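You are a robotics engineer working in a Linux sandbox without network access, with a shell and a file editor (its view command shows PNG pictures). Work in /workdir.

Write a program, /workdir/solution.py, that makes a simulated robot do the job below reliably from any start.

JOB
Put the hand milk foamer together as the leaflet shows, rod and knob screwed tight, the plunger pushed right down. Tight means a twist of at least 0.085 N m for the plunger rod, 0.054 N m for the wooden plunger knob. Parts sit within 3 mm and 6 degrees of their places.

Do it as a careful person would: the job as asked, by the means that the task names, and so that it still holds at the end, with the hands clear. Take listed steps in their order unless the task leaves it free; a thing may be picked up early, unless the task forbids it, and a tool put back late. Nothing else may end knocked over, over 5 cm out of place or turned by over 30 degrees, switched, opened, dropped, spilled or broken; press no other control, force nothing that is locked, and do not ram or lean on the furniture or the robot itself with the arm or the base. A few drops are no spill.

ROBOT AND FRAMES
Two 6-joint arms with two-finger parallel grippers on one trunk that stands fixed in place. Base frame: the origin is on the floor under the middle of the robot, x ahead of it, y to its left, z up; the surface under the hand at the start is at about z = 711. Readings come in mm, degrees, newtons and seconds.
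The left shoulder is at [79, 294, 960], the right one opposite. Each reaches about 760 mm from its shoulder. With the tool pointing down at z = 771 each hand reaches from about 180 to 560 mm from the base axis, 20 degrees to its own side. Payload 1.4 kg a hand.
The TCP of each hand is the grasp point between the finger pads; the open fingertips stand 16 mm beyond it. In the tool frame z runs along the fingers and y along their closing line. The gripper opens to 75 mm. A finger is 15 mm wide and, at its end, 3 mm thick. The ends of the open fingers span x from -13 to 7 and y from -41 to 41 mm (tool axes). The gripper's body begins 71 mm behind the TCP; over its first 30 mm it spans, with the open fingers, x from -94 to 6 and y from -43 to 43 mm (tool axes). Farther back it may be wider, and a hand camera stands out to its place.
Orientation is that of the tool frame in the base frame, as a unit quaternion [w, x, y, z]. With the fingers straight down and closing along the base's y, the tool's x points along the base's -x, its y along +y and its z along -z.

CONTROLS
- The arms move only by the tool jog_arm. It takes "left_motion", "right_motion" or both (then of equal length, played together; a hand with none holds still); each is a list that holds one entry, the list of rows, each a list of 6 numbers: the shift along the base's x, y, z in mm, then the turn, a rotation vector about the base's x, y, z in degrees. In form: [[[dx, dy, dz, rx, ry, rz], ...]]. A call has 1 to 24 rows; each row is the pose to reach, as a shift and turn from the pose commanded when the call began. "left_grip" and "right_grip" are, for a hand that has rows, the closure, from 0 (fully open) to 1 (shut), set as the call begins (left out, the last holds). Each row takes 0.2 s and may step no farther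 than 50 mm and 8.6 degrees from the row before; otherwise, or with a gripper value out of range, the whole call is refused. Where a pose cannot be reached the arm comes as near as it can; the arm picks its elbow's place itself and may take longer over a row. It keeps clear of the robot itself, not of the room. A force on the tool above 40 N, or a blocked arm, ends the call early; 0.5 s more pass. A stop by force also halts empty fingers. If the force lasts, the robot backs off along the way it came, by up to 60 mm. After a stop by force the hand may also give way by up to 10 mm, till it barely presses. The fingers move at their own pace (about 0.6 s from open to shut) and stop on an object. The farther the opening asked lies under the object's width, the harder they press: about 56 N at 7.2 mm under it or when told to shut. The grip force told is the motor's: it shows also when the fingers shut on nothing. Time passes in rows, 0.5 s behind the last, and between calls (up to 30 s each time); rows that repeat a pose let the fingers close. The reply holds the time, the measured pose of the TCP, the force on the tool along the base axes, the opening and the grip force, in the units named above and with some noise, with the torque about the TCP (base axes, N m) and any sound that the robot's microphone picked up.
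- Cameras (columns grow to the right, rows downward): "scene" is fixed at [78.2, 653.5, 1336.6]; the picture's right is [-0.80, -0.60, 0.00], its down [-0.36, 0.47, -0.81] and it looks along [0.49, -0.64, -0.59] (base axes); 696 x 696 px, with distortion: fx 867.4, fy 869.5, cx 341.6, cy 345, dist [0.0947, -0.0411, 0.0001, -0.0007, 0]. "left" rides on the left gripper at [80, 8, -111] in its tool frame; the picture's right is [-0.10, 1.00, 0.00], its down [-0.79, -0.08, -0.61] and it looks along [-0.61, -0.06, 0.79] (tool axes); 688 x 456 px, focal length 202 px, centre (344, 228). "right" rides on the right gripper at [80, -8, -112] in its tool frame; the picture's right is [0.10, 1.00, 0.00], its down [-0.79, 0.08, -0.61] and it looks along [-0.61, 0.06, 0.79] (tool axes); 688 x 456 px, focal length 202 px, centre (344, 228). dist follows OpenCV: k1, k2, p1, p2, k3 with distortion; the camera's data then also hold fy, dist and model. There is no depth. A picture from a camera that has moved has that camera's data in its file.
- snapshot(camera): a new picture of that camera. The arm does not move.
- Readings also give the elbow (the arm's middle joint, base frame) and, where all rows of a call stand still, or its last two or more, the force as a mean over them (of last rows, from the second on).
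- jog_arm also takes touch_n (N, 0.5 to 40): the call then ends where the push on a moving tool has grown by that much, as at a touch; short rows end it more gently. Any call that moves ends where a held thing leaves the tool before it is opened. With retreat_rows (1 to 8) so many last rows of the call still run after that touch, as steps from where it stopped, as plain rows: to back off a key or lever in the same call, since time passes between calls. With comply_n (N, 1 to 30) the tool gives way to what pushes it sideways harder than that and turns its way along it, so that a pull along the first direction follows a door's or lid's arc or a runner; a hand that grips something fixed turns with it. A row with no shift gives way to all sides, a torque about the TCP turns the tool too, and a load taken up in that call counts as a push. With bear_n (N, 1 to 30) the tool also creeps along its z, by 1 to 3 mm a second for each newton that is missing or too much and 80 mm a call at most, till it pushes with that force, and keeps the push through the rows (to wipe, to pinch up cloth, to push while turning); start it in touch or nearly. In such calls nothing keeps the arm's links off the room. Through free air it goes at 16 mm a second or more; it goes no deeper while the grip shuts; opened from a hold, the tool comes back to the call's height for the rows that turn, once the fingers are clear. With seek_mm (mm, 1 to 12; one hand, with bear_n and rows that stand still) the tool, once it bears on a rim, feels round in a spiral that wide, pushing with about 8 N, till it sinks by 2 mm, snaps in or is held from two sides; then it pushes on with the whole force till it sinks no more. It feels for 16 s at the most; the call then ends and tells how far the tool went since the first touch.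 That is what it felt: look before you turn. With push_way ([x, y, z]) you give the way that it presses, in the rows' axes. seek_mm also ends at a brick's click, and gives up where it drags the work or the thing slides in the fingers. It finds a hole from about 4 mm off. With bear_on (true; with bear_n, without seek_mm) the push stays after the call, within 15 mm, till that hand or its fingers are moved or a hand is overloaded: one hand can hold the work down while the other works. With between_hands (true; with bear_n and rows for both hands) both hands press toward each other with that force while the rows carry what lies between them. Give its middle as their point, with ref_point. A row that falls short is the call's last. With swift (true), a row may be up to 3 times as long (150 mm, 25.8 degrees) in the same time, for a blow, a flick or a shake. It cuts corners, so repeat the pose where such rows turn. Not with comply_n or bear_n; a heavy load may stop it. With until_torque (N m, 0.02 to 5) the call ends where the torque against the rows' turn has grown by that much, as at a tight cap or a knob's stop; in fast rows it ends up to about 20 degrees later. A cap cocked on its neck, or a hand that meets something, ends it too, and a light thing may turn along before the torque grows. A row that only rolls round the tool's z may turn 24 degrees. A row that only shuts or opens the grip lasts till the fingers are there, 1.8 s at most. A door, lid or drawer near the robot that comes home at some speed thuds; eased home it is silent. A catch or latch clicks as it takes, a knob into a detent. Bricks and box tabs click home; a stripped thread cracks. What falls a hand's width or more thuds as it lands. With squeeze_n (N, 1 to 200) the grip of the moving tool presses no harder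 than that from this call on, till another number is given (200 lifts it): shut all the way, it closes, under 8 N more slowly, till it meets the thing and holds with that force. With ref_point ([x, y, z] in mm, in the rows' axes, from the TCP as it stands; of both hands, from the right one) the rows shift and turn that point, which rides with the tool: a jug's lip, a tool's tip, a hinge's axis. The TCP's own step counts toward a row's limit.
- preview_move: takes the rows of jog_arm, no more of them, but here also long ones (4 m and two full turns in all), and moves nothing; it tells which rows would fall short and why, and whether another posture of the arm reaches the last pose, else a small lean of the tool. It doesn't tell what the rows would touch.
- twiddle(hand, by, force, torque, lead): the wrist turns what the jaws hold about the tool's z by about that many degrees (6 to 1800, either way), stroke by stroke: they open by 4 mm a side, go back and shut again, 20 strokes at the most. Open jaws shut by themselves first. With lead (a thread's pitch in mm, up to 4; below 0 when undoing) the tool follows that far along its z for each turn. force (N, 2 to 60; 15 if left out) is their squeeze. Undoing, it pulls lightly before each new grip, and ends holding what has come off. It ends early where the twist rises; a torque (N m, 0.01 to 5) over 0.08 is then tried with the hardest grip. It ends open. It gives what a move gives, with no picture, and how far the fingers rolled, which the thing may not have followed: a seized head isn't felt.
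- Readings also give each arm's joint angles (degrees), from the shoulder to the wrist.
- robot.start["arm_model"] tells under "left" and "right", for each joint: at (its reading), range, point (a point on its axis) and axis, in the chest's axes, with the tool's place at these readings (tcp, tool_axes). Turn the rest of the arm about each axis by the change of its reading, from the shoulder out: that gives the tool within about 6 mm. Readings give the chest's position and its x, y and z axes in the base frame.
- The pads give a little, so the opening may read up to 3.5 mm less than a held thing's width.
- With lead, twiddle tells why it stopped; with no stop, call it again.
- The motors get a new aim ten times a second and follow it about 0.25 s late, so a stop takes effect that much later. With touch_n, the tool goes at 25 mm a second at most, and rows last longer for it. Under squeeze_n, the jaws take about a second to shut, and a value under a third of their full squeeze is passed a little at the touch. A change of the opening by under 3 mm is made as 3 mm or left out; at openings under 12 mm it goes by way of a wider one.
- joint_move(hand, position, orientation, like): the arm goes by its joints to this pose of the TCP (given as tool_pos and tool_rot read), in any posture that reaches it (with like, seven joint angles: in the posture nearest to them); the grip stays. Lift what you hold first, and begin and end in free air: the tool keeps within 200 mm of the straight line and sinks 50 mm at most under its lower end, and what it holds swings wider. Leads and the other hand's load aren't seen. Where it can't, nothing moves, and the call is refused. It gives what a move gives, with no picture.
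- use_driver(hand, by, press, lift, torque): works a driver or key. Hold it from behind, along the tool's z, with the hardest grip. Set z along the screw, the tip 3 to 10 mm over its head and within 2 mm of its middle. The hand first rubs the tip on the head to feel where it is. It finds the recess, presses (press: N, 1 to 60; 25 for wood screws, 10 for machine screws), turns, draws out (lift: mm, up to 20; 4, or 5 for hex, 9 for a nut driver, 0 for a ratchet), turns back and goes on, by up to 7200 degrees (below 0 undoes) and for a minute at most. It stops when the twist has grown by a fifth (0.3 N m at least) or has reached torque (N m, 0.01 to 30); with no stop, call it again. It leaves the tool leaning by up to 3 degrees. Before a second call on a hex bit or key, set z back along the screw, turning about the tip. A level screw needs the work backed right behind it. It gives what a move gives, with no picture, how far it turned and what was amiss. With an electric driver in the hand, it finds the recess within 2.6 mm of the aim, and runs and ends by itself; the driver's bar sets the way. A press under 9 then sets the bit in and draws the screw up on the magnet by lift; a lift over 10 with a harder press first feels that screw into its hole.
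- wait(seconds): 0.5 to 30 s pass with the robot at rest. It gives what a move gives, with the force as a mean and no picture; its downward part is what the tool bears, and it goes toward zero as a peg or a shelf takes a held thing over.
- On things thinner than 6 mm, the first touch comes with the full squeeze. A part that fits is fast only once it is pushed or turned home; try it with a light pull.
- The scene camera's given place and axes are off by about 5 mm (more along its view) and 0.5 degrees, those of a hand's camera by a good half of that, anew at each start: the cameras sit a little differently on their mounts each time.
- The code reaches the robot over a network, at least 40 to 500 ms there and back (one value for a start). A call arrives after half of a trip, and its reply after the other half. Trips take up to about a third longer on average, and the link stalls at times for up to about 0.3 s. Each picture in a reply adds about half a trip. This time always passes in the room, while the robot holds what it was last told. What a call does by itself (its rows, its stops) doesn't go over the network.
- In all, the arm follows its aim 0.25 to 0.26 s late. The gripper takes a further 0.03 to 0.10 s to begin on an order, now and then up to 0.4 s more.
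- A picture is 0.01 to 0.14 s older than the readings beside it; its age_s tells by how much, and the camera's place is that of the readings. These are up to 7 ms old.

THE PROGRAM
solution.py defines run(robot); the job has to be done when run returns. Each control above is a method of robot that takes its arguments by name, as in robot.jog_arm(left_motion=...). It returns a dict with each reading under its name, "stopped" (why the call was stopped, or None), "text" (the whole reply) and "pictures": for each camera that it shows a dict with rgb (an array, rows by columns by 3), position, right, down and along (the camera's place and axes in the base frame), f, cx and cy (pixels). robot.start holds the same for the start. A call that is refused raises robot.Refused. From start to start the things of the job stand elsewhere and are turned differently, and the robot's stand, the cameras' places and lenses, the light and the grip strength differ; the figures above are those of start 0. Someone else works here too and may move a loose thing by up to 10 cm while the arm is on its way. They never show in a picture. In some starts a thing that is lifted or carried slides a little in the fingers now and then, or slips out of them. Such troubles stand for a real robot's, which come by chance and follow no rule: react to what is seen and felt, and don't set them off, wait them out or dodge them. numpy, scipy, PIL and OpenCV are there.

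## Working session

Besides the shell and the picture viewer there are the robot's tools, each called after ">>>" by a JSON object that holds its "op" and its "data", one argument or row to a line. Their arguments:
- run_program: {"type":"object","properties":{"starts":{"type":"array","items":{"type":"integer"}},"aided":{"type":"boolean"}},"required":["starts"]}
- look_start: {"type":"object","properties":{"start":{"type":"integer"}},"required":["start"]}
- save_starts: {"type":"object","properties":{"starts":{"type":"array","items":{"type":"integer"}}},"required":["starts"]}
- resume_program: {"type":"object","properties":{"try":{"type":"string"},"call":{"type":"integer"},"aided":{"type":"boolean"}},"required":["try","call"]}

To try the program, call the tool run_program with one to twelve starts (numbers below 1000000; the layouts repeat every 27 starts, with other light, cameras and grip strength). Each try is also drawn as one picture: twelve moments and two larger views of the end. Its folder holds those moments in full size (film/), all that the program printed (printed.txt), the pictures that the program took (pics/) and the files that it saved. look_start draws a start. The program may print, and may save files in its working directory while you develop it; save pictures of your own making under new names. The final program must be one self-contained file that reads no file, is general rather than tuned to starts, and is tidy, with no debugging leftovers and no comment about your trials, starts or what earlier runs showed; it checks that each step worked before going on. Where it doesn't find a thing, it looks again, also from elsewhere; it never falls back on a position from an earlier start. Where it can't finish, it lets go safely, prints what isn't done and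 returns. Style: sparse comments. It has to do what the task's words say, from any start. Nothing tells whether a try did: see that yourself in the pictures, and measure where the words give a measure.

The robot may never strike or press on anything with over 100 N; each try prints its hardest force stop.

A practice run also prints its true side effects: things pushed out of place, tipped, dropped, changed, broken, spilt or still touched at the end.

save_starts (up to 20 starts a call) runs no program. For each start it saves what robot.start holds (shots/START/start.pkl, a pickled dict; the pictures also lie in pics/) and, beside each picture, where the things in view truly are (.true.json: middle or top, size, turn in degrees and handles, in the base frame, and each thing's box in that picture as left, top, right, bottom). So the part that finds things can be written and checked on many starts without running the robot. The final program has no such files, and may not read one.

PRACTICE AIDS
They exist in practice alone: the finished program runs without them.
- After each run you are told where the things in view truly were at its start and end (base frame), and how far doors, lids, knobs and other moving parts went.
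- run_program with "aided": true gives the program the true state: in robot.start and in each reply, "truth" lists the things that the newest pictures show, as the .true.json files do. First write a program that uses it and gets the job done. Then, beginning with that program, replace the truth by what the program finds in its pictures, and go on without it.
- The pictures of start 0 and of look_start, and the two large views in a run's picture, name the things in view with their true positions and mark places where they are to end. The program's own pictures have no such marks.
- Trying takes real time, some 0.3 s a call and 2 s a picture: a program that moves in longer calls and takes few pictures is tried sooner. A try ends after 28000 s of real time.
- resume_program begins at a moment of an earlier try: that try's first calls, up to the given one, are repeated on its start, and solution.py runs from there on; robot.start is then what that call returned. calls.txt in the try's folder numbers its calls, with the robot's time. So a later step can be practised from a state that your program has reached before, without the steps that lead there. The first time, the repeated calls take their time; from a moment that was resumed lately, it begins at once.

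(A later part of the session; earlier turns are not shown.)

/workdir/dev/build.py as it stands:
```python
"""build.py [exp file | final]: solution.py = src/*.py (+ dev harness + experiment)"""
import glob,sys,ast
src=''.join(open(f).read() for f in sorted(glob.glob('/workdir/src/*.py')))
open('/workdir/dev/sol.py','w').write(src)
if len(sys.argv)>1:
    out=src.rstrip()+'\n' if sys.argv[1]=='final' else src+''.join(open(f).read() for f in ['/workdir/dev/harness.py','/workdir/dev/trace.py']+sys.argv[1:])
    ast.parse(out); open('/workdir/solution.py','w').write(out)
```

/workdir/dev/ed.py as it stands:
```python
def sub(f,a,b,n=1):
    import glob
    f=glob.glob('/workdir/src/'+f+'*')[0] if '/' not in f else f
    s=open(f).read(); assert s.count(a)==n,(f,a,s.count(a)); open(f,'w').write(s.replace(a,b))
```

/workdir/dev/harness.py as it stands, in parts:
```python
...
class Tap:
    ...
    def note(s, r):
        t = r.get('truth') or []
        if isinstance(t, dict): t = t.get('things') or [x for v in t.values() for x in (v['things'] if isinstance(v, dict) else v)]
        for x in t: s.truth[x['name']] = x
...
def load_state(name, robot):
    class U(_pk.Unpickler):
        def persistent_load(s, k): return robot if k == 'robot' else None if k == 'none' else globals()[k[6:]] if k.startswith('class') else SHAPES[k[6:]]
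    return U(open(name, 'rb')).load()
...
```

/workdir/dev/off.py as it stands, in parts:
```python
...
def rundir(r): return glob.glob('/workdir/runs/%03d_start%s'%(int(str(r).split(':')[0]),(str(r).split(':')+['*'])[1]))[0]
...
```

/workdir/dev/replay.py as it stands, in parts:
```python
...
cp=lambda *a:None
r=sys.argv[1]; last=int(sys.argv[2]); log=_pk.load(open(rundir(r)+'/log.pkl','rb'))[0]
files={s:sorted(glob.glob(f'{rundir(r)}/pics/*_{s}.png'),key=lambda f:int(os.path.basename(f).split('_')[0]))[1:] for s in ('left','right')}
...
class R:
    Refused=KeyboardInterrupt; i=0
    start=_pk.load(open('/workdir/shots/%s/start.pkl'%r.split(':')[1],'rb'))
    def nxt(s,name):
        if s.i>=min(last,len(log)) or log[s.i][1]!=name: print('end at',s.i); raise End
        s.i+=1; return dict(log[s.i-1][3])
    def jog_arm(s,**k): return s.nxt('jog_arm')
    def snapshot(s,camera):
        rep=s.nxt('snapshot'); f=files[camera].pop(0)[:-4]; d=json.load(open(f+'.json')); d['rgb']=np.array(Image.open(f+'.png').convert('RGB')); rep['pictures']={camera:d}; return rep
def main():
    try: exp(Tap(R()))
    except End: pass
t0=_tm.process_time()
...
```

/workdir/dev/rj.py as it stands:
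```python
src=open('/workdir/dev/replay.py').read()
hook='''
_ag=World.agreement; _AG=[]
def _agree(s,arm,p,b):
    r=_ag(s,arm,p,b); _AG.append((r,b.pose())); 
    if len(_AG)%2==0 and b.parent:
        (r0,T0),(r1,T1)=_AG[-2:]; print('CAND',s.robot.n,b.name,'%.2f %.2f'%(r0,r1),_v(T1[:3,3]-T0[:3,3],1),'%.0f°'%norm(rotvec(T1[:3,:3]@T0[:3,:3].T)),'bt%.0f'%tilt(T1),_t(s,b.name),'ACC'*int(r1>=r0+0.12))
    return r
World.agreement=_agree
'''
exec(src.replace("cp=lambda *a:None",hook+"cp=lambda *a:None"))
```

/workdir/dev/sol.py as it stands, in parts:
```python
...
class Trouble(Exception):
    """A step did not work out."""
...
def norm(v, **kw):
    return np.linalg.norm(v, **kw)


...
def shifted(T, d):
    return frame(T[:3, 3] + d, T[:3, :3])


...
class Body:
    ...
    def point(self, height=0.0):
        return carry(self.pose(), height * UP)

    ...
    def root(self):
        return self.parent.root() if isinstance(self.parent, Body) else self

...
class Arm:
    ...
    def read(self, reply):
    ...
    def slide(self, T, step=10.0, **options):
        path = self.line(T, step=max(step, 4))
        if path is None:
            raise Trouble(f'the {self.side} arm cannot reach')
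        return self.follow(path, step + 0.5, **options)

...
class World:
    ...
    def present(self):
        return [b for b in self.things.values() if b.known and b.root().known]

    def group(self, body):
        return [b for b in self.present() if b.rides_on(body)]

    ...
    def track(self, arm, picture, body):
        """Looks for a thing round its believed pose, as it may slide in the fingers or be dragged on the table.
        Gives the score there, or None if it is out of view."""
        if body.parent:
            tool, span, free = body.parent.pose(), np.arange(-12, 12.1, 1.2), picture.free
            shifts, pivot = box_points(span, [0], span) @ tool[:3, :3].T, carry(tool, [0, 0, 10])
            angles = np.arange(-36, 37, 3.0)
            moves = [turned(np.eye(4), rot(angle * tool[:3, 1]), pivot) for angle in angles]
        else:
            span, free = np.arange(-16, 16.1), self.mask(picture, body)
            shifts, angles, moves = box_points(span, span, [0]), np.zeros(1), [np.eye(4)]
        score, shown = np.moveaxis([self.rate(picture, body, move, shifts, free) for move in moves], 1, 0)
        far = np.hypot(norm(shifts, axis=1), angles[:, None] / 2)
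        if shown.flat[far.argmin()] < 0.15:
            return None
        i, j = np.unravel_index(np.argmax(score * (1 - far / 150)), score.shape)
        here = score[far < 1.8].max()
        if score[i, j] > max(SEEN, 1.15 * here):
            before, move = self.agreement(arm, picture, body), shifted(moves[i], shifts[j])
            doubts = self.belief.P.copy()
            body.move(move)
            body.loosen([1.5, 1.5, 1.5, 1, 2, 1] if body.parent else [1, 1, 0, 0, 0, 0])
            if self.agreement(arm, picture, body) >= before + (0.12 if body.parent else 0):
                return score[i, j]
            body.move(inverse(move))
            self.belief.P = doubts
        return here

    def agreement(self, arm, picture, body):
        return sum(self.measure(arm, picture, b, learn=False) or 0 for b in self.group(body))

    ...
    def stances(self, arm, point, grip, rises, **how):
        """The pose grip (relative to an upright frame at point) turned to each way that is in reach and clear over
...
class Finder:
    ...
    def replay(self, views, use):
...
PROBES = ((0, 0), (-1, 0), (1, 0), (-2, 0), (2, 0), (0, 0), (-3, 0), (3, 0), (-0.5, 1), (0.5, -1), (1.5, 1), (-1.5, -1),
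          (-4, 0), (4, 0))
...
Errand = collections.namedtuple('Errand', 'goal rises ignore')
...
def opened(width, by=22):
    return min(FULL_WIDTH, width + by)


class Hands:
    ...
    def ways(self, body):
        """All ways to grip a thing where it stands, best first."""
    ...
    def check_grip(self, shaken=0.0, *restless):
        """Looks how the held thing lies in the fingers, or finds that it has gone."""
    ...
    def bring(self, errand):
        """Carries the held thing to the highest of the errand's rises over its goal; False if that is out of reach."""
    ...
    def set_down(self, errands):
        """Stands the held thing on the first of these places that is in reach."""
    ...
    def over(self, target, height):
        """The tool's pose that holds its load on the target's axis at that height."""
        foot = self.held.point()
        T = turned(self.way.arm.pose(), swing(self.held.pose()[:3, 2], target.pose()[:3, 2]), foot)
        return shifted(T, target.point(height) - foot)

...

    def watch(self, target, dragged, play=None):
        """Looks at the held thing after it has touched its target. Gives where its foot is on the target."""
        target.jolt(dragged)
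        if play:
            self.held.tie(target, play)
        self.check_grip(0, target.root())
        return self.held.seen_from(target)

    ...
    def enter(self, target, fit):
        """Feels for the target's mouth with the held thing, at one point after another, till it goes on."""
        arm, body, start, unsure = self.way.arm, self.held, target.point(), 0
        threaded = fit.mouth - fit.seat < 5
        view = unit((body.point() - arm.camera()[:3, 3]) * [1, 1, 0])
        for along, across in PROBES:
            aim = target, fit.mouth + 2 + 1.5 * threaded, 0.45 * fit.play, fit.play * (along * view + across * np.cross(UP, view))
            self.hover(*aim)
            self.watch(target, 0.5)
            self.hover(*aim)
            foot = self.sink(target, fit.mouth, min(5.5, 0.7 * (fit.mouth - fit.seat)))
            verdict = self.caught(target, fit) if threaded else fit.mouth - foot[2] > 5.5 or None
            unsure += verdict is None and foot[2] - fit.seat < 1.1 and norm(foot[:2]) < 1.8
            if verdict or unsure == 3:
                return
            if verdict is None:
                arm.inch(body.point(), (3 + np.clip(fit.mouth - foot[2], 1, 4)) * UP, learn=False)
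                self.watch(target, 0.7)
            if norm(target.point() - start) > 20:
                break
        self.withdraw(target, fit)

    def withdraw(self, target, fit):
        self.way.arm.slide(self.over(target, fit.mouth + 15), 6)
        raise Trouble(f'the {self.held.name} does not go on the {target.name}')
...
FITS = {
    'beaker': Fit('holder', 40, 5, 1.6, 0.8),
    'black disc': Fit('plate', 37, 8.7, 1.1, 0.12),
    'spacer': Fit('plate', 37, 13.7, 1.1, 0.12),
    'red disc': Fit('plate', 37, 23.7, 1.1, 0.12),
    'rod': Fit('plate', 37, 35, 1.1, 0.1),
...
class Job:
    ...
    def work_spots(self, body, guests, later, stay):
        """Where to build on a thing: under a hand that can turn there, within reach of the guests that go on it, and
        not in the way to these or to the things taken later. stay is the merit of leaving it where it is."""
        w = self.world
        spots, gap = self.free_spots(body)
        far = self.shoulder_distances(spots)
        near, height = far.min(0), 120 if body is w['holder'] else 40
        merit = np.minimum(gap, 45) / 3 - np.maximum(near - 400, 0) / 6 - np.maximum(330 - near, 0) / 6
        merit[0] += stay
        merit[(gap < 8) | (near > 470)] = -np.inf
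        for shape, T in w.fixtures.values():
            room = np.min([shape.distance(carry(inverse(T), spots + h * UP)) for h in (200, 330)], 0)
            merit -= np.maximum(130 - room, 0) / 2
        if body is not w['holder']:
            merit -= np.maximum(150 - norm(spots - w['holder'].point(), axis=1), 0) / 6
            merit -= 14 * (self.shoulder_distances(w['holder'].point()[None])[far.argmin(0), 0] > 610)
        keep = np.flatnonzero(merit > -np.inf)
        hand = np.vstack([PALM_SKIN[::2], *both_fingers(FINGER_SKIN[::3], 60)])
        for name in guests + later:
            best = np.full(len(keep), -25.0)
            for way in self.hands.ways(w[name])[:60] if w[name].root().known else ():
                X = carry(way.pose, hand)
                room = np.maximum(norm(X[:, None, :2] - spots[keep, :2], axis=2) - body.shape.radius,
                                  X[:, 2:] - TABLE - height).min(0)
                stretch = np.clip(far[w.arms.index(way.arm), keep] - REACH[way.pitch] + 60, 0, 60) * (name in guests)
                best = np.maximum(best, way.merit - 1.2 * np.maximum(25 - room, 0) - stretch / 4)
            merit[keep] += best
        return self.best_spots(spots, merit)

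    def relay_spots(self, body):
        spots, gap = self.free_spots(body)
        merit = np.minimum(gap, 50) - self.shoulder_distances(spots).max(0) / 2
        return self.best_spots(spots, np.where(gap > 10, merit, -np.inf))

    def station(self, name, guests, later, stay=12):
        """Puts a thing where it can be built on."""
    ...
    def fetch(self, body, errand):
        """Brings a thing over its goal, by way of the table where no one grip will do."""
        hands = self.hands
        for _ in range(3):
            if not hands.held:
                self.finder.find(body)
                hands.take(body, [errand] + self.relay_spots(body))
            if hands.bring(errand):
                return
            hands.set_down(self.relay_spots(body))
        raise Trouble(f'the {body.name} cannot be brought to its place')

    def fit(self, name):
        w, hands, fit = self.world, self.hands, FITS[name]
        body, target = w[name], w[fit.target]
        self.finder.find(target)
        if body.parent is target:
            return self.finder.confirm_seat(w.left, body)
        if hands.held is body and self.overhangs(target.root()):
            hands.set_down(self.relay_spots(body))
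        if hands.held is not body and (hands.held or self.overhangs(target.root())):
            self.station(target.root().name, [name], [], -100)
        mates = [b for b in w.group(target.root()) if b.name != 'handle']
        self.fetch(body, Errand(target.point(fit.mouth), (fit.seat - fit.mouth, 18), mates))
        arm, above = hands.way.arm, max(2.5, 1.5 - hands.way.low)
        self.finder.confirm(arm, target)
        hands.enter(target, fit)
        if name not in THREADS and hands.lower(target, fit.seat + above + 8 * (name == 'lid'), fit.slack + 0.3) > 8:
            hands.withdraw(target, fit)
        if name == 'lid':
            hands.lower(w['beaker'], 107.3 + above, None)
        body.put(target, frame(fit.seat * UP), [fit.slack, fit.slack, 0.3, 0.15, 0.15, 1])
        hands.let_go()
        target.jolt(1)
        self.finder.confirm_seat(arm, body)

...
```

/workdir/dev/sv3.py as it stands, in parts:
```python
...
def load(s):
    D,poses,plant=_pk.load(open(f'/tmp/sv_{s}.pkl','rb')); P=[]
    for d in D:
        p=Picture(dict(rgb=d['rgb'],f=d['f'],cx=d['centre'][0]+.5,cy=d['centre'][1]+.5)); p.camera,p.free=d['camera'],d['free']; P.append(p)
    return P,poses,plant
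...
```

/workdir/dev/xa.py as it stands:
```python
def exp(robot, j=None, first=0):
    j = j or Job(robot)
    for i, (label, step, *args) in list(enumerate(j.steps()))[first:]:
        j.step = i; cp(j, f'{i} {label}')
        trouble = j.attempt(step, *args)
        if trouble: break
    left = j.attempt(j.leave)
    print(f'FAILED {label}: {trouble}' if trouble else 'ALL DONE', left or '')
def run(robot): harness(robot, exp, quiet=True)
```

```bash
cd /workdir && python3 - <<'E'
s=open('dev/replay.py').read()
s=s.replace("""    try: exp(Tap(R()))
""","""    try:
        if not first: return exp(Tap(R()))
        rb=R(); n=max(k for k in (int(os.path.basename(f)[2:-4]) for f in glob.glob(rundir(r)+'/cp*.pkl')) if k<=first)
        tap=Tap(rb,n); rb.i=n
        for e in log[:n]:
            tap.note(e[3])
            if e[1]=='snapshot': files[e[2]['camera']].pop(0)
        j=load_state(f'{rundir(r)}/cp{n}.pkl',tap); exp(tap,j,j.step)
""").replace("r=sys.argv[1]; last=int(sys.argv[2]);","r=sys.argv[1]; first,last=([0]+[int(v) for v in sys.argv[2].split('-')])[-2:];")
s=s.replace("""    start=_pk.load(open('/workdir/shots/%s/start.pkl'%r.split(':')[1],'rb'))""","""    start={} if first else _pk.load(open('/workdir/shots/%s/start.pkl'%r.split(':')[1],'rb'))""")
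open('dev/replay.py','w').write(s)
E
ls runs/033_start1/cp*; python3 dev/rj.py 33:1 245-330 | cut -c1-150 | head -50
```

```text
runs/033_start1/cp0.pkl
runs/033_start1/cp115.pkl
runs/033_start1/cp136.pkl
runs/033_start1/cp15.pkl
runs/033_start1/cp236.pkl
runs/033_start1/cp322.pkl
runs/033_start1/cp51.pkl
CAND 250 spacer 0.71 0.84 (1.4,1.4,-2.3) 12° bt12 @(484,120,735) ACC
[250] JUMP spacer (1,1,-2) 12° s49 now (486,125,733) t12 @(484,120,735)
[250] took spacer spa r45 w 16.8 tilt12 m84 s49 @(484,120,735)
[252] brought (471,-265,765) tilt0 m100 s47 @(466,-266,763)t12
[260]  w0.5 spa b(-0.2,-0.2,38.7) t(-4,0,37) m84,52 s48 @(470,-268,711)
[262]  w1.2 spa b(0.1,0.5,35.3) t(-4,1,34) m98,51 s46 @(472,-268,711)
[264]  w1.2 spa b(1.5,-0.1,34.4) t(-3,0,33) m91,62 s45 @(473,-267,711)
[266]  w0.7 spa b(2.5,-0.2,41.9) t(-1,0,40) m98,60 s47 @(473,-267,711)
[269]  w0.5 spa b(-1.6,-0.3,38.8) t(-5,0,37) m98,60 s45 @(473,-267,711)
[275]  w1.2 spa b(-0.8,-0.2,35.2) t(-4,0,33) m91,71 s44 @(474,-267,711)
[277]  w1.2 spa b(0.4,-0.5,30.9) t(-2,0,29) m98,61 s43 @(472,-267,711)
[279]  w1.5 spa b(0.2,-0.1,26.7) t(0,0,25) m80,68 s40 @(479,-265,711)
[281]  w1.5 spa b(0.2,-0.2,26.8) t(-1,0,25) m89,53 s38 @(488,-264,711)
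Setback: the spacer does not go on the plate
[285] brought (490,-262,767) tilt0 m80 s52 @(488,-264,765)t12
[293]  w0.5 spa b(-0.2,-0.2,38.9) t(-1,0,37) m84,66 s38 @(488,-264,711)
[295]  w1.2 spa b(-1.1,-0.3,31.4) t(-1,0,30) m84,63 s38 @(487,-264,711)
[297]  w1.5 spa b(0.3,-0.5,26.1) t(0,0,25) m58,45 s37 @(495,-263,711)
[299]  w1.5 spa b(0.3,0.1,26.1) t(0,0,25) m59,48 s36 @(503,-262,711)
Setback: the spacer does not go on the plate
[303] brought (502,-262,764) tilt0 m86 s46 @(500,-263,763)t9
[309]  w0.5 spa b(-0.1,0.3,39.1) t(0,0,38) m95,59 s41 @(503,-262,711)
[315]  w1.2 spa b(-0.9,-0.4,32.6) t(0,-1,31) m84,59 s41 @(503,-262,711)
[317]  w1.2 spa b(-1.6,-0.1,28.1) t(-1,-1,27) m80,57 s36 @(503,-262,711)
[319]  w1.5 spa b(-0.2,-0.2,16.0) t(0,0,15) m78,52 s30 @(503,-262,711)
[322] fitted spacer (-0.0,0.0,13.7) t(1,0,14) m92 @(504,-262,725)
end at 330
cpu 17 s, peak 123 MB
```

```bash
cd /workdir && cat > /tmp/t.py <<'E'
exec(open('/workdir/dev/off.py').read().split("\nif __na"+"me__")[0])
j=load_state('/workdir/runs/033_start1/cp322.pkl',None); w=j.world
for b in w.present(): print(b.name,b.point())
print({k:v[1][:3,3] for k,v in w.fixtures.items()}, w.front,w.back)
body=w['red disc']; target=w['plate']; fit=FITS['red disc']
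mates=[b for b in w.group(target.root())]
kinds={}
for way in j.hands.ways(body): kinds.setdefault((way.arm.side,way.pitch),way)
for k,way in kinds.items():
    there=w.stances(way.arm,target.point(fit.mouth),shifted(way.pose,-body.point()),(fit.seat-fit.mouth,18),width=opened(way.width,16),ignore=mates+w.group(body))
    print(k,way.merit,[round(m,1) for m,_ in there])
E
python3 /tmp/t.py; grep -n "took red\|brought\|down red" runs/033_start1/trace.txt | tail -22 | head -8 | cut -c1-150
```

```text
holder [ 462.05 -401.52  711.24]
handle [ 458.51 -342.32  710.31]
lid [509.98 224.8  710.87]
stand [618.49 -83.9  710.92]
rod [617.64 -83.58 717.31]
red disc [ 495.31 -194.57  732.93]
black disc [ 504.6  -260.56  719.57]
spacer [ 504.56 -260.64  724.34]
knob [ 512.15 -290.55  711.15]
plate [ 504.5  -260.54  710.66]
beaker [ 462.53 -401.06  716.67]
{'plant': array([ 678., -220.,  711.]), 'back': array([703.,   0., 711.]), 'rest': array([ 499.27, -147.55,  711.  ]), 'black peg': array([ 503.38, -102.43,  711.  ]), 'red peg': array([ 495.15, -192.67,  711.  ])} 432.15230545162706 678.0
('right', 0) 11.953550125816182 [np.float64(16.2), 16.1, 15.8, np.float64(14.8), np.float64(14.0), np.float64(13.3), np.float64(11.4), np.float64(10.9), np.float64(8.6), np.float64(5.2), np.float64(5.2), np.float64(2.6), np.float64(-2.0), np.float64(-4.3)]
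('right', 15) 9.633929392507753 [16.6, np.float64(15.0), np.float64(14.3), np.float64(14.3), np.float64(13.9), np.float64(12.2), np.float64(10.6), np.float64(9.4), np.float64(5.0), np.float64(4.5), np.float64(2.8)]
('right', 30) 6.641477468196252 [16.6, 16.3, np.float64(15.2), np.float64(13.0), np.float64(12.8), np.float64(9.9), np.float64(7.9), np.float64(5.3), np.float64(3.9), np.float64(-2.7)]
('right', 45) 4.337140759483157 [16.6, np.float64(15.8), np.float64(13.7), np.float64(12.9), np.float64(8.8), np.float64(4.0), np.float64(-1.5), np.float64(-9.2), np.float64(-13.4)]
('left', 45) -5.2183888177606415 []
92:Setback: the red disc cannot be brought to its place
93:[474] took red disc red r15 w 50.1 tilt0 m66 s64 @(459,11,735)
94:[476] brought (461,17,735) tilt1 m72 s64 @(461,13,735)t1
95:[483] down red disc (458,15,711) (458,14,711) @(458,11,711)
96:[499] took red disc red r15 w 50.1 tilt1 m83 s66 @(458,11,735)
97:[501] brought (459,15,732) tilt1 m84 s66 @(459,11,733)t1
98:[510] down red disc (458,16,711) (459,16,711) @(460,12,711)
99:[526] took red disc red r15 w 50.4 tilt0 m71 s66 @(461,13,735)
```

```bash
cd /workdir && python3 - <<'E'
exec(open('dev/ed.py').read())
sub('d_',"if self.agreement(arm, picture, body) >= before + (0.12 if body.parent else 0):",
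 "if self.agreement(arm, picture, body) >= before + (0.1 + abs(angles[i]) / 80 if body.parent else 0):")
sub('g_',"""        merit[0] += stay
""","""        merit += stay * (norm(spots - spots[0], axis=1) < (1 if stay > 0 else 30))
""")
sub('g_','''        """Brings a thing over its goal, by way of the table where no one grip will do."""
        hands = self.hands
        for _ in range(3):''','''        """Brings a thing over its goal, by way of the table where no one grip will do. False if that fails."""
        hands = self.hands
        for _ in range(2):''')
sub('g_',"""            if hands.bring(errand):
                return
            hands.set_down(self.relay_spots(body))
        raise Trouble(f'the {body.name} cannot be brought to its place')
""","""            if hands.bring(errand):
                return True
            hands.set_down(self.relay_spots(body))
        return False
""")
sub('g_',"""        self.fetch(body, Errand(target.point(fit.mouth), (fit.seat - fit.mouth, 18), mates))
""","""        if not self.fetch(body, Errand(target.point(fit.mouth), (fit.seat - fit.mouth, 18), mates)):
            self.station(target.root().name, [name], [], -100)
            raise Trouble(f'the {name} could not be brought to the {target.name}')
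""")
sub('f_','''    def watch(self, target, dragged, play=None):''','''    def watch(self, target, dragged, play=None, shaken=0.0):''')
sub('f_','''        self.check_grip(0, target.root())
''','''        self.check_grip(shaken, target.root())
''')
sub('f_','''        for along, across in PROBES:
''','''        for count, (along, across) in enumerate(PROBES):
''')
sub('f_','''            if norm(target.point() - start) > 20:
                break
''','''            if norm(target.point() - start) > 20:
                break
            if count % 4 == 2:
                arm.slide(self.over(target, fit.mouth + 15), 6)
                self.check_grip(0.7)
''')
sub('f_','''    def watch(self, target, dragged, play=None, shaken=0.0):''','''    def watch(self, target, dragged, play=None):''')
sub('f_','''        self.check_grip(shaken, target.root())
''','''        self.check_grip(0, target.root())
''')
E
grep -n "303\|304\|305\|30[6-9]\|31[0-9]\]" runs/033_start6/trace.txt | cut -c1-200 | head -20; cat runs/033_start6/printed.txt | tail -5 | cut -c1-600
```

```text
59:[303] took rod rod l45 w 5.0 tilt2 m82 s52 @(601,66,733)t1
60:  [304] STOP stopped in row 8 (left hand): the held thing left the tool; the commanded pose is now the measured one
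63:[318] LOCATE rod True 6 (563,159,711) s52 m82 @(562,158,711)
145:[660]  stroke rod 7 210 tw0.00 z32.3 m80 s36 rel306 @(471,265,743)
199:[949]  stroke knob 7 190 tw0.04 z128.1 m100 s37 rel309 @(468,-81,878)
ALL DONE
real 3191 sim 1904.8 calls 1062
```

```bash
cd /workdir && python3 - <<'E'
import pickle,glob
log=pickle.load(open('runs/033_start6/log.pkl','rb'))[0]
for n,name,kw,r in log[300:306]:
    print(n,name,r['time'],r['left_tool_pos'],r['left_gripper_width'],r.get('stopped'), [l for l in r['text'].split('\n') if 'sound' in l or 'hear' in l])
    t=r.get('truth')
    if t:
        for x in (t if isinstance(t,list) else []):
            if 'plunger rod' in x['name']: print('    ',x['centre'],x.get('foot_top_z'),x.get('tilt'))
E
grep -l "left the tool" runs/*/trace.txt runs/*/printed.txt 2>/dev/null; grep -h "left the tool" runs/*/trace.txt runs/*/printed.txt 2>/dev/null | cut -c1-120; ls runs | wc -l; ls runs/033_start6 | head -30
```

```text
301 jog_arm 565.3 [602.2, 65.9, 830.0] 4.7 None []
     [604.0, 64.0, 784.0] [717.0, 850.0] 0
302 jog_arm 567.8 [599.6, 66.4, 846.5] 5.0 None []
     [601.0, 66.0, 799.0] [733.0, 866.0] 1
runs/030_start13/trace.txt
runs/033_start6/trace.txt
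  [1566] STOP stopped in row 3 (right hand): the held thing left the tool; the commanded pose is now the measured one
  [1566] stopped in row 3 (right hand): the held thing left the tool; the commanded pose is now the measured one
  [304] STOP stopped in row 8 (left hand): the held thing left the tool; the commanded pose is now the measured one
65
calls.txt
cp0.pkl
cp103.pkl
cp15.pkl
cp228.pkl
cp261.pkl
cp292.pkl
cp42.pkl
cp607.pkl
cp760.pkl
cp82.pkl
cp830.pkl
cp874.pkl
cp907.pkl
film
film.png
log.pkl
pics
printed.txt
solution.py
trace.txtTraceback (most recent call last):
  File "<stdin>", line 4, in <module>
KeyError: 'time'
```

```bash
cd /workdir && python3 - <<'E'
import pickle,glob
log=pickle.load(open('runs/033_start6/log.pkl','rb'))[0]
for n,name,kw,r in log[302:308]:
    print(n,name,r.get('time'),r.get('left_tool_pos'),r.get('left_gripper_width'),r.get('stopped'), r['text'][-300:] if n==304 else '')
    if n==304: print([ [round(v) for v in row] for row in kw['left_motion'][0]])
    t=r.get('truth')
    if t:
        for x in (t if isinstance(t,list) else []):
            if 'plunger rod' in x['name']: print('    ',x['centre'],x.get('foot_top_z'),x.get('tilt'))
E
grep -n -B6 -A6 "left the tool" runs/030_start13/trace.txt | cut -c1-160 | head -30; for f in runs/030_start{11,9,1}/trace.txt; do echo $f; grep -n -i "slip\|thud\|fell" $f | head -5| cut -c1-160; done
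```

```text
303 snapshot None None None None 
     [601.0, 66.0, 799.0] [733.0, 866.0] 1
304 jog_arm 570.8 [531.8, 200.4, 877.4] 0.0 stopped in row 8 (left hand): the held thing left the tool; the commanded pose is now the measured one ight_elbow: [58.1, -299.1, 1222.9]
left joints allow a turn about the tool's z of: [120.0, -120.0]
chest position: [0.0, -0.1, 960.0]
chest axes: [[1.0, 0.0, 0.0], [0.0, 1.0, 0.0], [0.0, 0.0, 1.0]]
stopped in row 8 (left hand): the held thing left the tool; the commanded pose is now the measured one
[[-3, 0, -10, 1, 1, 0], [-8, 25, 3, 0, 0, 2], [-17, 47, 9, 0, 0, 3], [-27, 69, 15, 0, 0, 5], [-39, 90, 19, 0, 0, 7], [-53, 110, 22, 0, 0, 9], [-68, 130, 24, 0, -1, 10], [-84, 149, 25, 0, -1, 12], [-102, 167, 25, 0, -1, 14], [-121, 183, 24, 0, -1, 16], [-141, 199, 22, 0, -1, 17], [-141, 199, 22, 0, -1, 17], [-141, 199, 22, 0, -1, 17], [-141, 199, 22, 0, -1, 17], [-141, 199, 22, 0, -1, 17], [-141, 198, 19, 0, -1, 18]]
     [562.0, 158.0, 778.0] [711.0, 844.0] 0
305 jog_arm 574.4 [406.1, 229.6, 955.7] 0.0 None 
     [562.0, 158.0, 777.0] [711.0, 844.0] 0
306 snapshot None None None None 
     [562.0, 158.0, 777.0] [711.0, 844.0] 0
307 jog_arm 578.4 [383.8, 168.7, 953.7] 0.0 None 
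     [562.0, 158.0, 777.0] [711.0, 844.0] 0
308 snapshot None None None None 
     [562.0, 158.0, 777.0] [711.0, 844.0] 0
295-[1514|2447]    stroke knob 7 210 twist 0.02 z 130.5 m 0.28 rel 281.0 true [393.0, -330.0] z[876.0, 901.0] t0 y-139
296-[1524|2464]    stroke knob 7 210 twist 0.05 z 130.5 m 0.41 rel 72.0 true [394.0, -332.0] z[876.0, 901.0] t0 y11
297-[1534|2482]    stroke knob 7 210 twist 0.03 z 130.5 m 0.28 rel 224.0 true [393.0, -330.0] z[876.0, 901.0] t0 y162
298-[1544|2499]    stroke knob 7 210 twist -0.01 z 130.5 m 0.24 rel 16.0 true [393.0, -330.0] z[875.0, 900.0] t0 y-48
299-[1552|2511]    stroke knob 7 110 twist 0.06 z 130.5 m 0.34 rel 319.0 true [387.0, -332.0] z[875.0, 900.0] t0 y-155
300-[1562|2527]    stroke knob 18 70 twist 0.14 z 130.5 m 0.28 rel 306.0 true [388.0, -332.0] z[875.0, 900.0] t0 y136
301:  [1566] STOP stopped in row 3 (right hand): the held thing left the tool; the commanded pose is now the measured one
302:  [1566] stopped in row 3 (right hand): the held thing left the tool; the commanded pose is now the measured one
303-[1572|2543]    stroke knob 18 70 twist 0.03 z 130.5 m 0.27 rel 310.0 true [402.0, -340.0] z[875.0, 903.0] t5 y175
304-[1582|2560]    stroke knob 18 70 twist 0.18 z 130.5 m 0.33 rel 306.0 true [388.0, -334.0] z[875.0, 900.0] t0 y105
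305-== cp 1582 13 taking the hands away t=2560.5
306-ALL DONE
runs/030_start11/trace.txt
5:  [30] heard: thud
runs/030_start9/trace.txt
runs/030_start1/trace.txt
```

```bash
cd /workdir && cp -r src src_r34 && python3 dev/build.py final && python3 -c "import ast;ast.parse(open('solution.py').read())" && python3 -m pyflakes solution.py 2>&1 | head; wc solution.py
```

```text
python3.13: No module named pyflakes
 1901 12063 94445 solution.py
```

>>> {"op": "run_program", "data": {
  "starts": [112,115,116,118,120,121,123,124,126]
}}

```text
start 112: the program ran to its end; ended at 1204 s after 727 calls; force stops 0; side effects: none; picture: runs/034_start112/film.png
truly, at the start (base frame, mm): copper beaker holder middle [610.0, -7.0, 758.0], turned 123.0 degrees; foamer beaker middle [651.0, 181.0, 768.0], turned -67.0 degrees; plunger foot plate middle [492.0, 17.0, 729.0], turned -163.0 degrees; black mesh disc middle [479.0, -94.0, 735.0], turned -77.0 degrees; blue spacer middle [570.0, 171.0, 716.0], turned 10.0 degrees; red mesh disc middle [499.0, -184.0, 735.0], turned -77.0 degrees; copper foamer lid middle [465.0, 144.0, 724.0], turned -112.0 degrees; plunger rod middle [610.0, -110.0, 783.0], turned -88.0 degrees; wooden plunger knob middle [510.0, -274.0, 723.0], turned -167.0 degrees; disc rest middle [489.0, -139.0, 726.0], turned -77.0 degrees; pebble middle [624.0, -218.0, 798.0], turned -61.0 degrees; pebble middle [638.0, -200.0, 797.0], turned -4.0 degrees; pebble middle [624.0, -242.0, 798.0], turned 42.0 degrees; rod stand middle [610.0, -110.0, 722.0], turned -88.0 degrees; pebble middle [660.0, -192.0, 798.0], turned -12.0 degrees; bamboo plant middle [680.0, -237.0, 1018.0], turned -80.0 degrees
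truly, at the end (base frame, mm): copper beaker holder middle [468.0, -369.0, 758.0], turned 78.0 degrees; foamer beaker middle [465.0, -385.0, 774.0], turned -174.0 degrees; plunger foot plate middle [464.0, -384.0, 739.0], turned -75.0 degrees; black mesh disc middle [465.0, -385.0, 732.0], turned -52.0 degrees; blue spacer middle [465.0, -384.0, 740.0], turned 71.0 degrees; red mesh disc middle [465.0, -385.0, 747.0], turned 98.0 degrees; copper foamer lid middle [464.0, -384.0, 836.0], turned -180.0 degrees; plunger rod middle [464.0, -384.0, 816.0], turned -21.0 degrees; wooden plunger knob middle [464.0, -384.0, 887.0], turned -113.0 degrees; pebble middle [624.0, -242.0, 798.0], turned 42.0 degrees; disc rest middle [489.0, -139.0, 726.0], turned -77.0 degrees; pebble middle [638.0, -260.0, 797.0], turned -70.0 degrees; pebble middle [624.0, -218.0, 798.0], turned -61.0 degrees; pebble middle [660.0, -267.0, 797.0], turned -75.0 degrees; bamboo plant middle [680.0, -237.0, 1018.0], turned -80.0 degrees; pebble middle [638.0, -200.0, 797.0], turned -4.0 degrees
The foamer is put together.

start 115: the program ran to its end; ended at 126 s after 46 calls; force stops 0; side effects: none; picture: runs/034_start115/film.png
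truly, at the start (base frame, mm): copper beaker holder middle [617.0, 137.0, 758.0], turned -4.0 degrees; foamer beaker middle [582.0, 250.0, 768.0], turned -125.0 degrees; plunger foot plate middle [481.0, 191.0, 729.0], turned 85.0 degrees; black mesh disc middle [479.0, 84.0, 735.0], turned -87.0 degrees; blue spacer middle [559.0, 64.0, 716.0], turned 146.0 degrees; red mesh disc middle [484.0, -8.0, 735.0], turned -87.0 degrees; copper foamer lid middle [478.0, 325.0, 724.0], turned 115.0 degrees; plunger rod middle [661.0, 56.0, 783.0], turned -102.0 degrees; wooden plunger knob middle [509.0, -135.0, 723.0], turned -80.0 degrees; disc rest middle [481.0, 38.0, 726.0], turned -87.0 degrees; pebble middle [624.0, -92.0, 798.0], turned 42.0 degrees; pebble middle [624.0, -69.0, 798.0], turned -61.0 degrees; pebble middle [638.0, -50.0, 797.0], turned -4.0 degrees; pebble middle [638.0, -110.0, 797.0], turned -70.0 degrees; bamboo plant middle [680.0, -87.0, 1018.0], turned -80.0 degrees; pebble middle [660.0, -43.0, 798.0], turned -12.0 degrees
truly, at the end (base frame, mm): copper beaker holder middle [591.0, -3.0, 758.0], turned 10.0 degrees; foamer beaker middle [582.0, 250.0, 768.0], turned -125.0 degrees; plunger foot plate middle [481.0, 191.0, 729.0], turned 85.0 degrees; black mesh disc middle [479.0, 84.0, 735.0], turned -87.0 degrees; blue spacer middle [559.0, 64.0, 716.0], turned 146.0 degrees; red mesh disc middle [484.0, -8.0, 735.0], turned -87.0 degrees; copper foamer lid middle [478.0, 325.0, 724.0], turned 115.0 degrees; plunger rod middle [661.0, 56.0, 783.0], turned -102.0 degrees; wooden plunger knob middle [509.0, -135.0, 723.0], turned -80.0 degrees; pebble middle [638.0, -50.0, 797.0], turned -4.0 degrees; pebble middle [660.0, -43.0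, 798.0], turned -12.0 degrees; pebble middle [624.0, -69.0, 798.0], turned -61.0 degrees; pebble middle [682.0, -50.0, 798.0], turned -73.0 degrees; bamboo plant middle [680.0, -87.0, 1018.0], turned -80.0 degrees; pebble middle [624.0, -92.0, 798.0], turned 42.0 degrees; pebble middle [696.0, -69.0, 797.0], turned 15.0 degrees
Setback: the holder is still too far away
Setback: there is no clear way for the left hand
Setback: there is no clear way for the left hand
Setback: there is no clear way for the left hand
Setback: there is no clear way for the left hand
Giving up: there is no clear way for the left hand. Not done: setting out the holder; the beaker in the holder; setting out the foot plate; the black disc on the stud; the spacer on the stud; the red disc on the stud; the rod on the stud; screwing the rod tight; the plunger in the beaker; the lid over the rod; the knob on the rod; screwing the knob tight
Setback: there is no clear way for the left hand
Setback: there is no clear way for the left hand
Setback: there is no clear way for the left hand
Setback: there is no clear way for the left hand
The hands could not be taken clear.

start 116: the program ran to its end; ended at 1343 s after 631 calls; force stops 0; side effects: none; picture: runs/034_start116/film.png
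truly, at the start (base frame, mm): copper beaker holder middle [520.0, 152.0, 758.0], turned -153.0 degrees; foamer beaker middle [501.0, 298.0, 768.0], turned -171.0 degrees; plunger foot plate middle [407.0, 156.0, 729.0], turned -41.0 degrees; black mesh disc middle [383.0, 54.0, 735.0], turned -80.0 degrees; blue spacer middle [469.0, 58.0, 716.0], turned 48.0 degrees; red mesh disc middle [400.0, -36.0, 735.0], turned -80.0 degrees; copper foamer lid middle [391.0, 293.0, 724.0], turned 114.0 degrees; plunger rod middle [475.0, -7.0, 783.0], turned -82.0 degrees; wooden plunger knob middle [386.0, -133.0, 723.0], turned 153.0 degrees; disc rest middle [391.0, 9.0, 726.0], turned -80.0 degrees; rod stand middle [475.0, -7.0, 722.0], turned -82.0 degrees; bamboo plant middle [580.0, -137.0, 1018.0], turned -80.0 degrees; pebble middle [560.0, -92.0, 798.0], turned -12.0 degrees; pebble middle [538.0, -160.0, 797.0], turned -70.0 degrees; pebble middle [582.0, -100.0, 798.0], turned -73.0 degrees; pebble middle [560.0, -167.0, 797.0], turned -75.0 degrees
truly, at the end (base frame, mm): copper beaker holder middle [430.0, 242.0, 758.0], turned -155.0 degrees; foamer beaker middle [445.0, 250.0, 773.0], turned 163.0 degrees; black mesh disc middle [446.0, 250.0, 732.0], turned 128.0 degrees; red mesh disc middle [446.0, 249.0, 747.0], turned 79.0 degrees; copper foamer lid middle [445.0, 251.0, 836.0], turned 133.0 degrees; plunger rod middle [446.0, 250.0, 816.0], turned 104.0 degrees; wooden plunger knob middle [446.0, 250.0, 887.0], turned -75.0 degrees; pebble middle [538.0, -160.0, 797.0], turned -70.0 degrees; pebble middle [524.0, -142.0, 798.0], turned 42.0 degrees; pebble middle [560.0, -167.0, 797.0], turned -75.0 degrees; bamboo plant middle [580.0, -137.0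, 1018.0], turned -80.0 degrees; pebble middle [538.0, -100.0, 797.0], turned -4.0 degrees; pebble middle [560.0, -92.0, 798.0], turned -12.0 degrees; disc rest middle [392.0, 9.0, 726.0], turned -79.0 degrees
Setback: the holder is not where it was
The foamer is put together.

start 118: the program ran to its end; ended at 1187 s after 682 calls; force stops 0; side effects: none; picture: runs/034_start118/film.png
truly, at the start (base frame, mm): copper beaker holder middle [533.0, 55.0, 758.0], turned 88.0 degrees; foamer beaker middle [539.0, 181.0, 768.0], turned 62.0 degrees; plunger foot plate middle [405.0, 88.0, 729.0], turned -90.0 degrees; black mesh disc middle [410.0, 15.0, 735.0], turned -96.0 degrees; blue spacer middle [385.0, 143.0, 716.0], turned 59.0 degrees; red mesh disc middle [401.0, -77.0, 735.0], turned -96.0 degrees; copper foamer lid middle [430.0, 219.0, 724.0], turned 28.0 degrees; plunger rod middle [531.0, -51.0, 783.0], turned -73.0 degrees; wooden plunger knob middle [421.0, -179.0, 723.0], turned 63.0 degrees; disc rest middle [406.0, -31.0, 726.0], turned -96.0 degrees; bamboo plant middle [580.0, -187.0, 1018.0], turned -80.0 degrees; pebble middle [560.0, -143.0, 798.0], turned -12.0 degrees; pebble middle [538.0, -210.0, 797.0], turned -70.0 degrees; pebble middle [582.0, -150.0, 798.0], turned -73.0 degrees; rod stand middle [531.0, -51.0, 722.0], turned -73.0 degrees; pebble middle [560.0, -218.0, 797.0], turned -75.0 degrees
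truly, at the end (base frame, mm): copper beaker holder middle [389.0, -396.0, 758.0], turned 27.0 degrees; foamer beaker middle [373.0, -403.0, 774.0], turned -9.0 degrees; black mesh disc middle [372.0, -404.0, 732.0], turned -132.0 degrees; red mesh disc middle [373.0, -404.0, 747.0], turned -138.0 degrees; copper foamer lid middle [373.0, -404.0, 836.0], turned -86.0 degrees; plunger rod middle [373.0, -404.0, 816.0], turned -74.0 degrees; wooden plunger knob middle [373.0, -404.0, 887.0], turned 104.0 degrees; pebble middle [524.0, -192.0, 798.0], turned 42.0 degrees; pebble middle [538.0, -210.0, 797.0], turned -70.0 degrees; pebble middle [560.0, -218.0, 797.0], turned -75.0 degrees; bamboo plant middle [580.0, -187.0, 1018.0], turned -80.0 degrees; pebble middle [538.0, -150.0, 797.0], turned -4.0 degrees; pebble middle [596.0, -192.0, 798.0], turned 54.0 degrees; pebble middle [560.0, -143.0, 798.0], turned -12.0 degrees; pebble middle [596.0, -169.0, 797.0], turned 15.0 degrees; pebble middle [582.0, -150.0, 798.0], turned -73.0 degrees
The foamer is put together.

start 120: the program ran to its end; ended at 1427 s after 671 calls; force stops 0; side effects: none; picture: runs/034_start120/film.png
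truly, at the start (base frame, mm): copper beaker holder middle [548.0, 99.0, 758.0], turned 92.0 degrees; foamer beaker middle [518.0, 278.0, 768.0], turned 143.0 degrees; plunger foot plate middle [431.0, 136.0, 729.0], turned 7.0 degrees; black mesh disc middle [421.0, 38.0, 735.0], turned -91.0 degrees; blue spacer middle [371.0, 118.0, 716.0], turned 58.0 degrees; red mesh disc middle [419.0, -54.0, 735.0], turned -91.0 degrees; copper foamer lid middle [420.0, 254.0, 724.0], turned 8.0 degrees; plunger rod middle [497.0, 1.0, 783.0], turned -107.0 degrees; wooden plunger knob middle [411.0, -119.0, 723.0], turned -36.0 degrees; pebble middle [524.0, -142.0, 798.0], turned 42.0 degrees; disc rest middle [420.0, -8.0, 726.0], turned -91.0 degrees; pebble middle [538.0, -100.0, 797.0], turned -4.0 degrees; bamboo plant middle [580.0, -137.0, 1018.0], turned -80.0 degrees; pebble middle [538.0, -160.0, 797.0], turned -70.0 degrees; pebble middle [560.0, -93.0, 798.0], turned -12.0 degrees; pebble middle [560.0, -168.0, 797.0], turned -75.0 degrees
truly, at the end (base frame, mm): copper beaker holder middle [382.0, -404.0, 758.0], turned 20.0 degrees; foamer beaker middle [365.0, -409.0, 774.0], turned 45.0 degrees; plunger foot plate middle [364.0, -409.0, 739.0], turned 56.0 degrees; black mesh disc middle [364.0, -410.0, 732.0], turned -100.0 degrees; red mesh disc middle [364.0, -410.0, 747.0], turned -93.0 degrees; copper foamer lid middle [364.0, -409.0, 836.0], turned -101.0 degrees; plunger rod middle [364.0, -409.0, 816.0], turned -71.0 degrees; wooden plunger knob middle [364.0, -409.0, 887.0], turned -59.0 degrees; pebble middle [538.0, -160.0, 797.0], turned -70.0 degrees; pebble middle [524.0, -142.0, 798.0], turned 42.0 degrees; pebble middle [560.0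, -168.0, 797.0], turned -75.0 degrees; pebble middle [524.0, -119.0, 798.0], turned -61.0 degrees; bamboo plant middle [580.0, -137.0, 1018.0], turned -80.0 degrees; pebble middle [582.0, -160.0, 798.0], turned -47.0 degrees; pebble middle [538.0, -100.0, 797.0], turned -4.0 degrees; pebble middle [560.0, -93.0, 798.0], turned -12.0 degrees
Setback: the plate is not where it was
The foamer is put together.

start 121: the program ran to its end; ended at 1281 s after 731 calls; force stops 0; side effects: none; picture: runs/034_start121/film.png
truly, at the start (base frame, mm): copper beaker holder middle [564.0, 43.0, 758.0], turned 128.0 degrees; foamer beaker middle [597.0, 165.0, 768.0], turned -113.0 degrees; plunger foot plate middle [453.0, 99.0, 729.0], turned -70.0 degrees; black mesh disc middle [446.0, -127.0, 735.0], turned -91.0 degrees; blue spacer middle [389.0, -37.0, 716.0], turned 132.0 degrees; red mesh disc middle [444.0, -219.0, 735.0], turned -91.0 degrees; copper foamer lid middle [451.0, 193.0, 724.0], turned 92.0 degrees; plunger rod middle [523.0, -64.0, 783.0], turned -111.0 degrees; wooden plunger knob middle [514.0, -379.0, 723.0], turned -89.0 degrees; disc rest middle [445.0, -173.0, 726.0], turned -91.0 degrees; pebble middle [574.0, -219.0, 798.0], turned -61.0 degrees; pebble middle [574.0, -242.0, 798.0], turned 42.0 degrees; pebble middle [588.0, -200.0, 797.0], turned -4.0 degrees; bamboo plant middle [630.0, -237.0, 1018.0], turned -80.0 degrees; rod stand middle [523.0, -64.0, 722.0], turned -111.0 degrees; pebble middle [588.0, -260.0, 797.0], turned -70.0 degrees
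truly, at the end (base frame, mm): copper beaker holder middle [420.0, -321.0, 758.0], turned 67.0 degrees; foamer beaker middle [413.0, -337.0, 774.0], turned -152.0 degrees; plunger foot plate middle [412.0, -337.0, 739.0], turned 86.0 degrees; black mesh disc middle [413.0, -338.0, 732.0], turned -40.0 degrees; red mesh disc middle [413.0, -337.0, 747.0], turned -40.0 degrees; copper foamer lid middle [413.0, -337.0, 836.0], turned 14.0 degrees; plunger rod middle [412.0, -337.0, 816.0], turned -16.0 degrees; wooden plunger knob middle [412.0, -337.0, 887.0], turned -40.0 degrees; disc rest middle [445.0, -173.0, 726.0], turned -91.0 degrees; pebble middle [574.0, -242.0, 798.0], turned 42.0 degrees; pebble middle [588.0, -260.0, 797.0], turned -70.0 degrees; pebble middle [574.0, -219.0, 798.0], turned -61.0 degrees; pebble middle [610.0, -268.0, 797.0], turned -75.0 degrees; bamboo plant middle [630.0, -237.0, 1018.0], turned -80.0 degrees; pebble middle [588.0, -200.0, 797.0], turned -4.0 degrees; pebble middle [632.0, -260.0, 798.0], turned -47.0 degrees
Setback: the holder is not where it was
The foamer is put together.

start 123: the program ran to its end; ended at 471 s after 209 calls; force stops 0; side effects: none; picture: runs/034_start123/film.png
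truly, at the start (base frame, mm): copper beaker holder middle [540.0, 30.0, 758.0], turned 81.0 degrees; foamer beaker middle [569.0, 203.0, 768.0], turned -88.0 degrees; plunger foot plate middle [434.0, 83.0, 729.0], turned -28.0 degrees; black mesh disc middle [459.0, -95.0, 735.0], turned -87.0 degrees; blue spacer middle [509.0, 185.0, 716.0], turned -141.0 degrees; red mesh disc middle [464.0, -187.0, 735.0], turned -87.0 degrees; copper foamer lid middle [424.0, 256.0, 724.0], turned -140.0 degrees; plunger rod middle [565.0, -62.0, 783.0], turned -90.0 degrees; wooden plunger knob middle [436.0, -291.0, 723.0], turned 68.0 degrees; disc rest middle [462.0, -141.0, 726.0], turned -87.0 degrees; pebble middle [588.0, -150.0, 797.0], turned -4.0 degrees; bamboo plant middle [630.0, -187.0, 1018.0], turned -80.0 degrees; pebble middle [588.0, -210.0, 797.0], turned -70.0 degrees; pebble middle [610.0, -143.0, 798.0], turned -12.0 degrees; rod stand middle [565.0, -62.0, 722.0], turned -90.0 degrees; pebble middle [610.0, -218.0, 797.0], turned -75.0 degrees
truly, at the end (base frame, mm): copper beaker holder middle [432.0, -382.0, 758.0], turned 52.0 degrees; foamer beaker middle [421.0, -397.0, 774.0], turned -151.0 degrees; plunger foot plate middle [434.0, 83.0, 729.0], turned -28.0 degrees; black mesh disc middle [459.0, -95.0, 735.0], turned -87.0 degrees; blue spacer middle [509.0, 185.0, 716.0], turned -141.0 degrees; red mesh disc middle [464.0, -187.0, 735.0], turned -87.0 degrees; copper foamer lid middle [424.0, 256.0, 724.0], turned -140.0 degrees; plunger rod middle [565.0, -62.0, 783.0], turned -90.0 degrees; wooden plunger knob middle [436.0, -291.0, 723.0], turned 68.0 degrees; disc rest middle [462.0, -141.0, 726.0], turned -87.0 degrees; bamboo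 plant middle [630.0, -187.0, 1018.0], turned -80.0 degrees; pebble middle [588.0, -150.0, 797.0], turned -4.0 degrees; pebble middle [632.0, -210.0, 798.0], turned -47.0 degrees; pebble middle [610.0, -143.0, 798.0], turned -12.0 degrees; pebble middle [646.0, -192.0, 798.0], turned 54.0 degrees; pebble middle [632.0, -150.0, 798.0], turned -73.0 degrees
Setback: the right hand was stopped on its way
Setback: the beaker slipped out of the fingers
Setback: the beaker is not where it was
Setback: the beaker is not where it was
Setback: the beaker is not where it was
Setback: the beaker is not where it was
Giving up: the beaker is not where it was. Not done: the beaker in the holder; setting out the foot plate; the black disc on the stud; the spacer on the stud; the red disc on the stud; the rod on the stud; screwing the rod tight; the plunger in the beaker; the lid over the rod; the knob on the rod; screwing the knob tight

start 124: the program ran to its end; ended at 1344 s after 623 calls; force stops 0; side effects: none; picture: runs/034_start124/film.png
truly, at the start (base frame, mm): copper beaker holder middle [531.0, 51.0, 758.0], turned -125.0 degrees; foamer beaker middle [536.0, 227.0, 768.0], turned -63.0 degrees; plunger foot plate middle [417.0, 111.0, 729.0], turned 87.0 degrees; black mesh disc middle [399.0, -74.0, 735.0], turned -84.0 degrees; blue spacer middle [454.0, 164.0, 716.0], turned 105.0 degrees; red mesh disc middle [408.0, -166.0, 735.0], turned -84.0 degrees; copper foamer lid middle [409.0, 242.0, 724.0], turned -9.0 degrees; plunger rod middle [516.0, -57.0, 783.0], turned -77.0 degrees; wooden plunger knob middle [377.0, -270.0, 723.0], turned -25.0 degrees; disc rest middle [404.0, -120.0, 726.0], turned -84.0 degrees; pebble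 middle [524.0, -192.0, 798.0], turned 42.0 degrees; bamboo plant middle [580.0, -187.0, 1018.0], turned -80.0 degrees; pebble middle [538.0, -210.0, 797.0], turned -70.0 degrees; pebble middle [560.0, -143.0, 798.0], turned -12.0 degrees; pebble middle [560.0, -218.0, 797.0], turned -75.0 degrees; pebble middle [582.0, -150.0, 798.0], turned -73.0 degrees
truly, at the end (base frame, mm): copper beaker holder middle [355.0, 17.0, 758.0], turned -134.0 degrees; foamer beaker middle [366.0, 30.0, 774.0], turned -144.0 degrees; red mesh disc middle [366.0, 31.0, 747.0], turned -19.0 degrees; copper foamer lid middle [366.0, 31.0, 836.0], turned -50.0 degrees; plunger rod middle [366.0, 30.0, 816.0], turned 28.0 degrees; wooden plunger knob middle [366.0, 30.0, 887.0], turned 97.0 degrees; pebble middle [524.0, -192.0, 798.0], turned 42.0 degrees; pebble middle [538.0, -210.0, 797.0], turned -70.0 degrees; pebble middle [560.0, -218.0, 797.0], turned -75.0 degrees; pebble middle [524.0, -169.0, 798.0], turned -61.0 degrees; bamboo plant middle [580.0, -187.0, 1018.0], turned -80.0 degrees; disc rest middle [404.0, -120.0, 726.0], turned -84.0 degrees; pebble middle [582.0, -210.0, 798.0], turned -47.0 degrees; pebble middle [538.0, -150.0, 797.0], turned -4.0 degrees; pebble middle [596.0, -192.0, 798.0], turned 54.0 degrees; pebble middle [560.0, -143.0, 798.0], turned -12.0 degrees
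The foamer is put together.

start 126: the program ran to its end; ended at 1091 s after 618 calls; force stops 0; side effects: none; picture: runs/034_start126/film.png
truly, at the start (base frame, mm): copper beaker holder middle [505.0, -57.0, 758.0], turned -79.0 degrees; foamer beaker middle [448.0, 57.0, 768.0], turned -102.0 degrees; plunger foot plate middle [383.0, -73.0, 729.0], turned 72.0 degrees; black mesh disc middle [409.0, -171.0, 735.0], turned -93.0 degrees; blue spacer middle [551.0, -144.0, 716.0], turned -167.0 degrees; red mesh disc middle [404.0, -263.0, 735.0], turned -93.0 degrees; copper foamer lid middle [422.0, 164.0, 724.0], turned -130.0 degrees; plunger rod middle [494.0, -155.0, 783.0], turned -95.0 degrees; wooden plunger knob middle [431.0, -363.0, 723.0], turned 97.0 degrees; disc rest middle [407.0, -217.0, 726.0], turned -93.0 degrees; pebble middle [524.0, -292.0, 798.0], turned 42.0 degrees; pebble middle [538.0, -250.0, 797.0], turned -4.0 degrees; bamboo plant middle [580.0, -287.0, 1018.0], turned -80.0 degrees; pebble middle [560.0, -243.0, 798.0], turned -12.0 degrees; pebble middle [538.0, -310.0, 797.0], turned -70.0 degrees; rod stand middle [494.0, -155.0, 722.0], turned -95.0 degrees
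truly, at the end (base frame, mm): copper beaker holder middle [372.0, 63.0, 758.0], turned -84.0 degrees; foamer beaker middle [371.0, 81.0, 774.0], turned -122.0 degrees; black mesh disc middle [371.0, 82.0, 732.0], turned -39.0 degrees; red mesh disc middle [371.0, 82.0, 747.0], turned -50.0 degrees; copper foamer lid middle [371.0, 81.0, 836.0], turned -139.0 degrees; plunger rod middle [370.0, 82.0, 816.0], turned 18.0 degrees; wooden plunger knob middle [370.0, 82.0, 887.0], turned -123.0 degrees; pebble middle [524.0, -292.0, 798.0], turned 42.0 degrees; pebble middle [538.0, -310.0, 797.0], turned -70.0 degrees; pebble middle [524.0, -269.0, 798.0], turned -61.0 degrees; disc rest middle [407.0, -218.0, 726.0], turned -92.0 degrees; bamboo plant middle [580.0, -287.0, 1018.0], turned -80.0 degrees; pebble middle [560.0, -318.0, 797.0], turned -75.0 degrees; pebble middle [538.0, -250.0, 797.0], turned -4.0 degrees; pebble middle [582.0, -310.0, 798.0], turned -47.0 degrees; pebble middle [560.0, -243.0, 798.0], turned -12.0 degrees
The foamer is put together.
```

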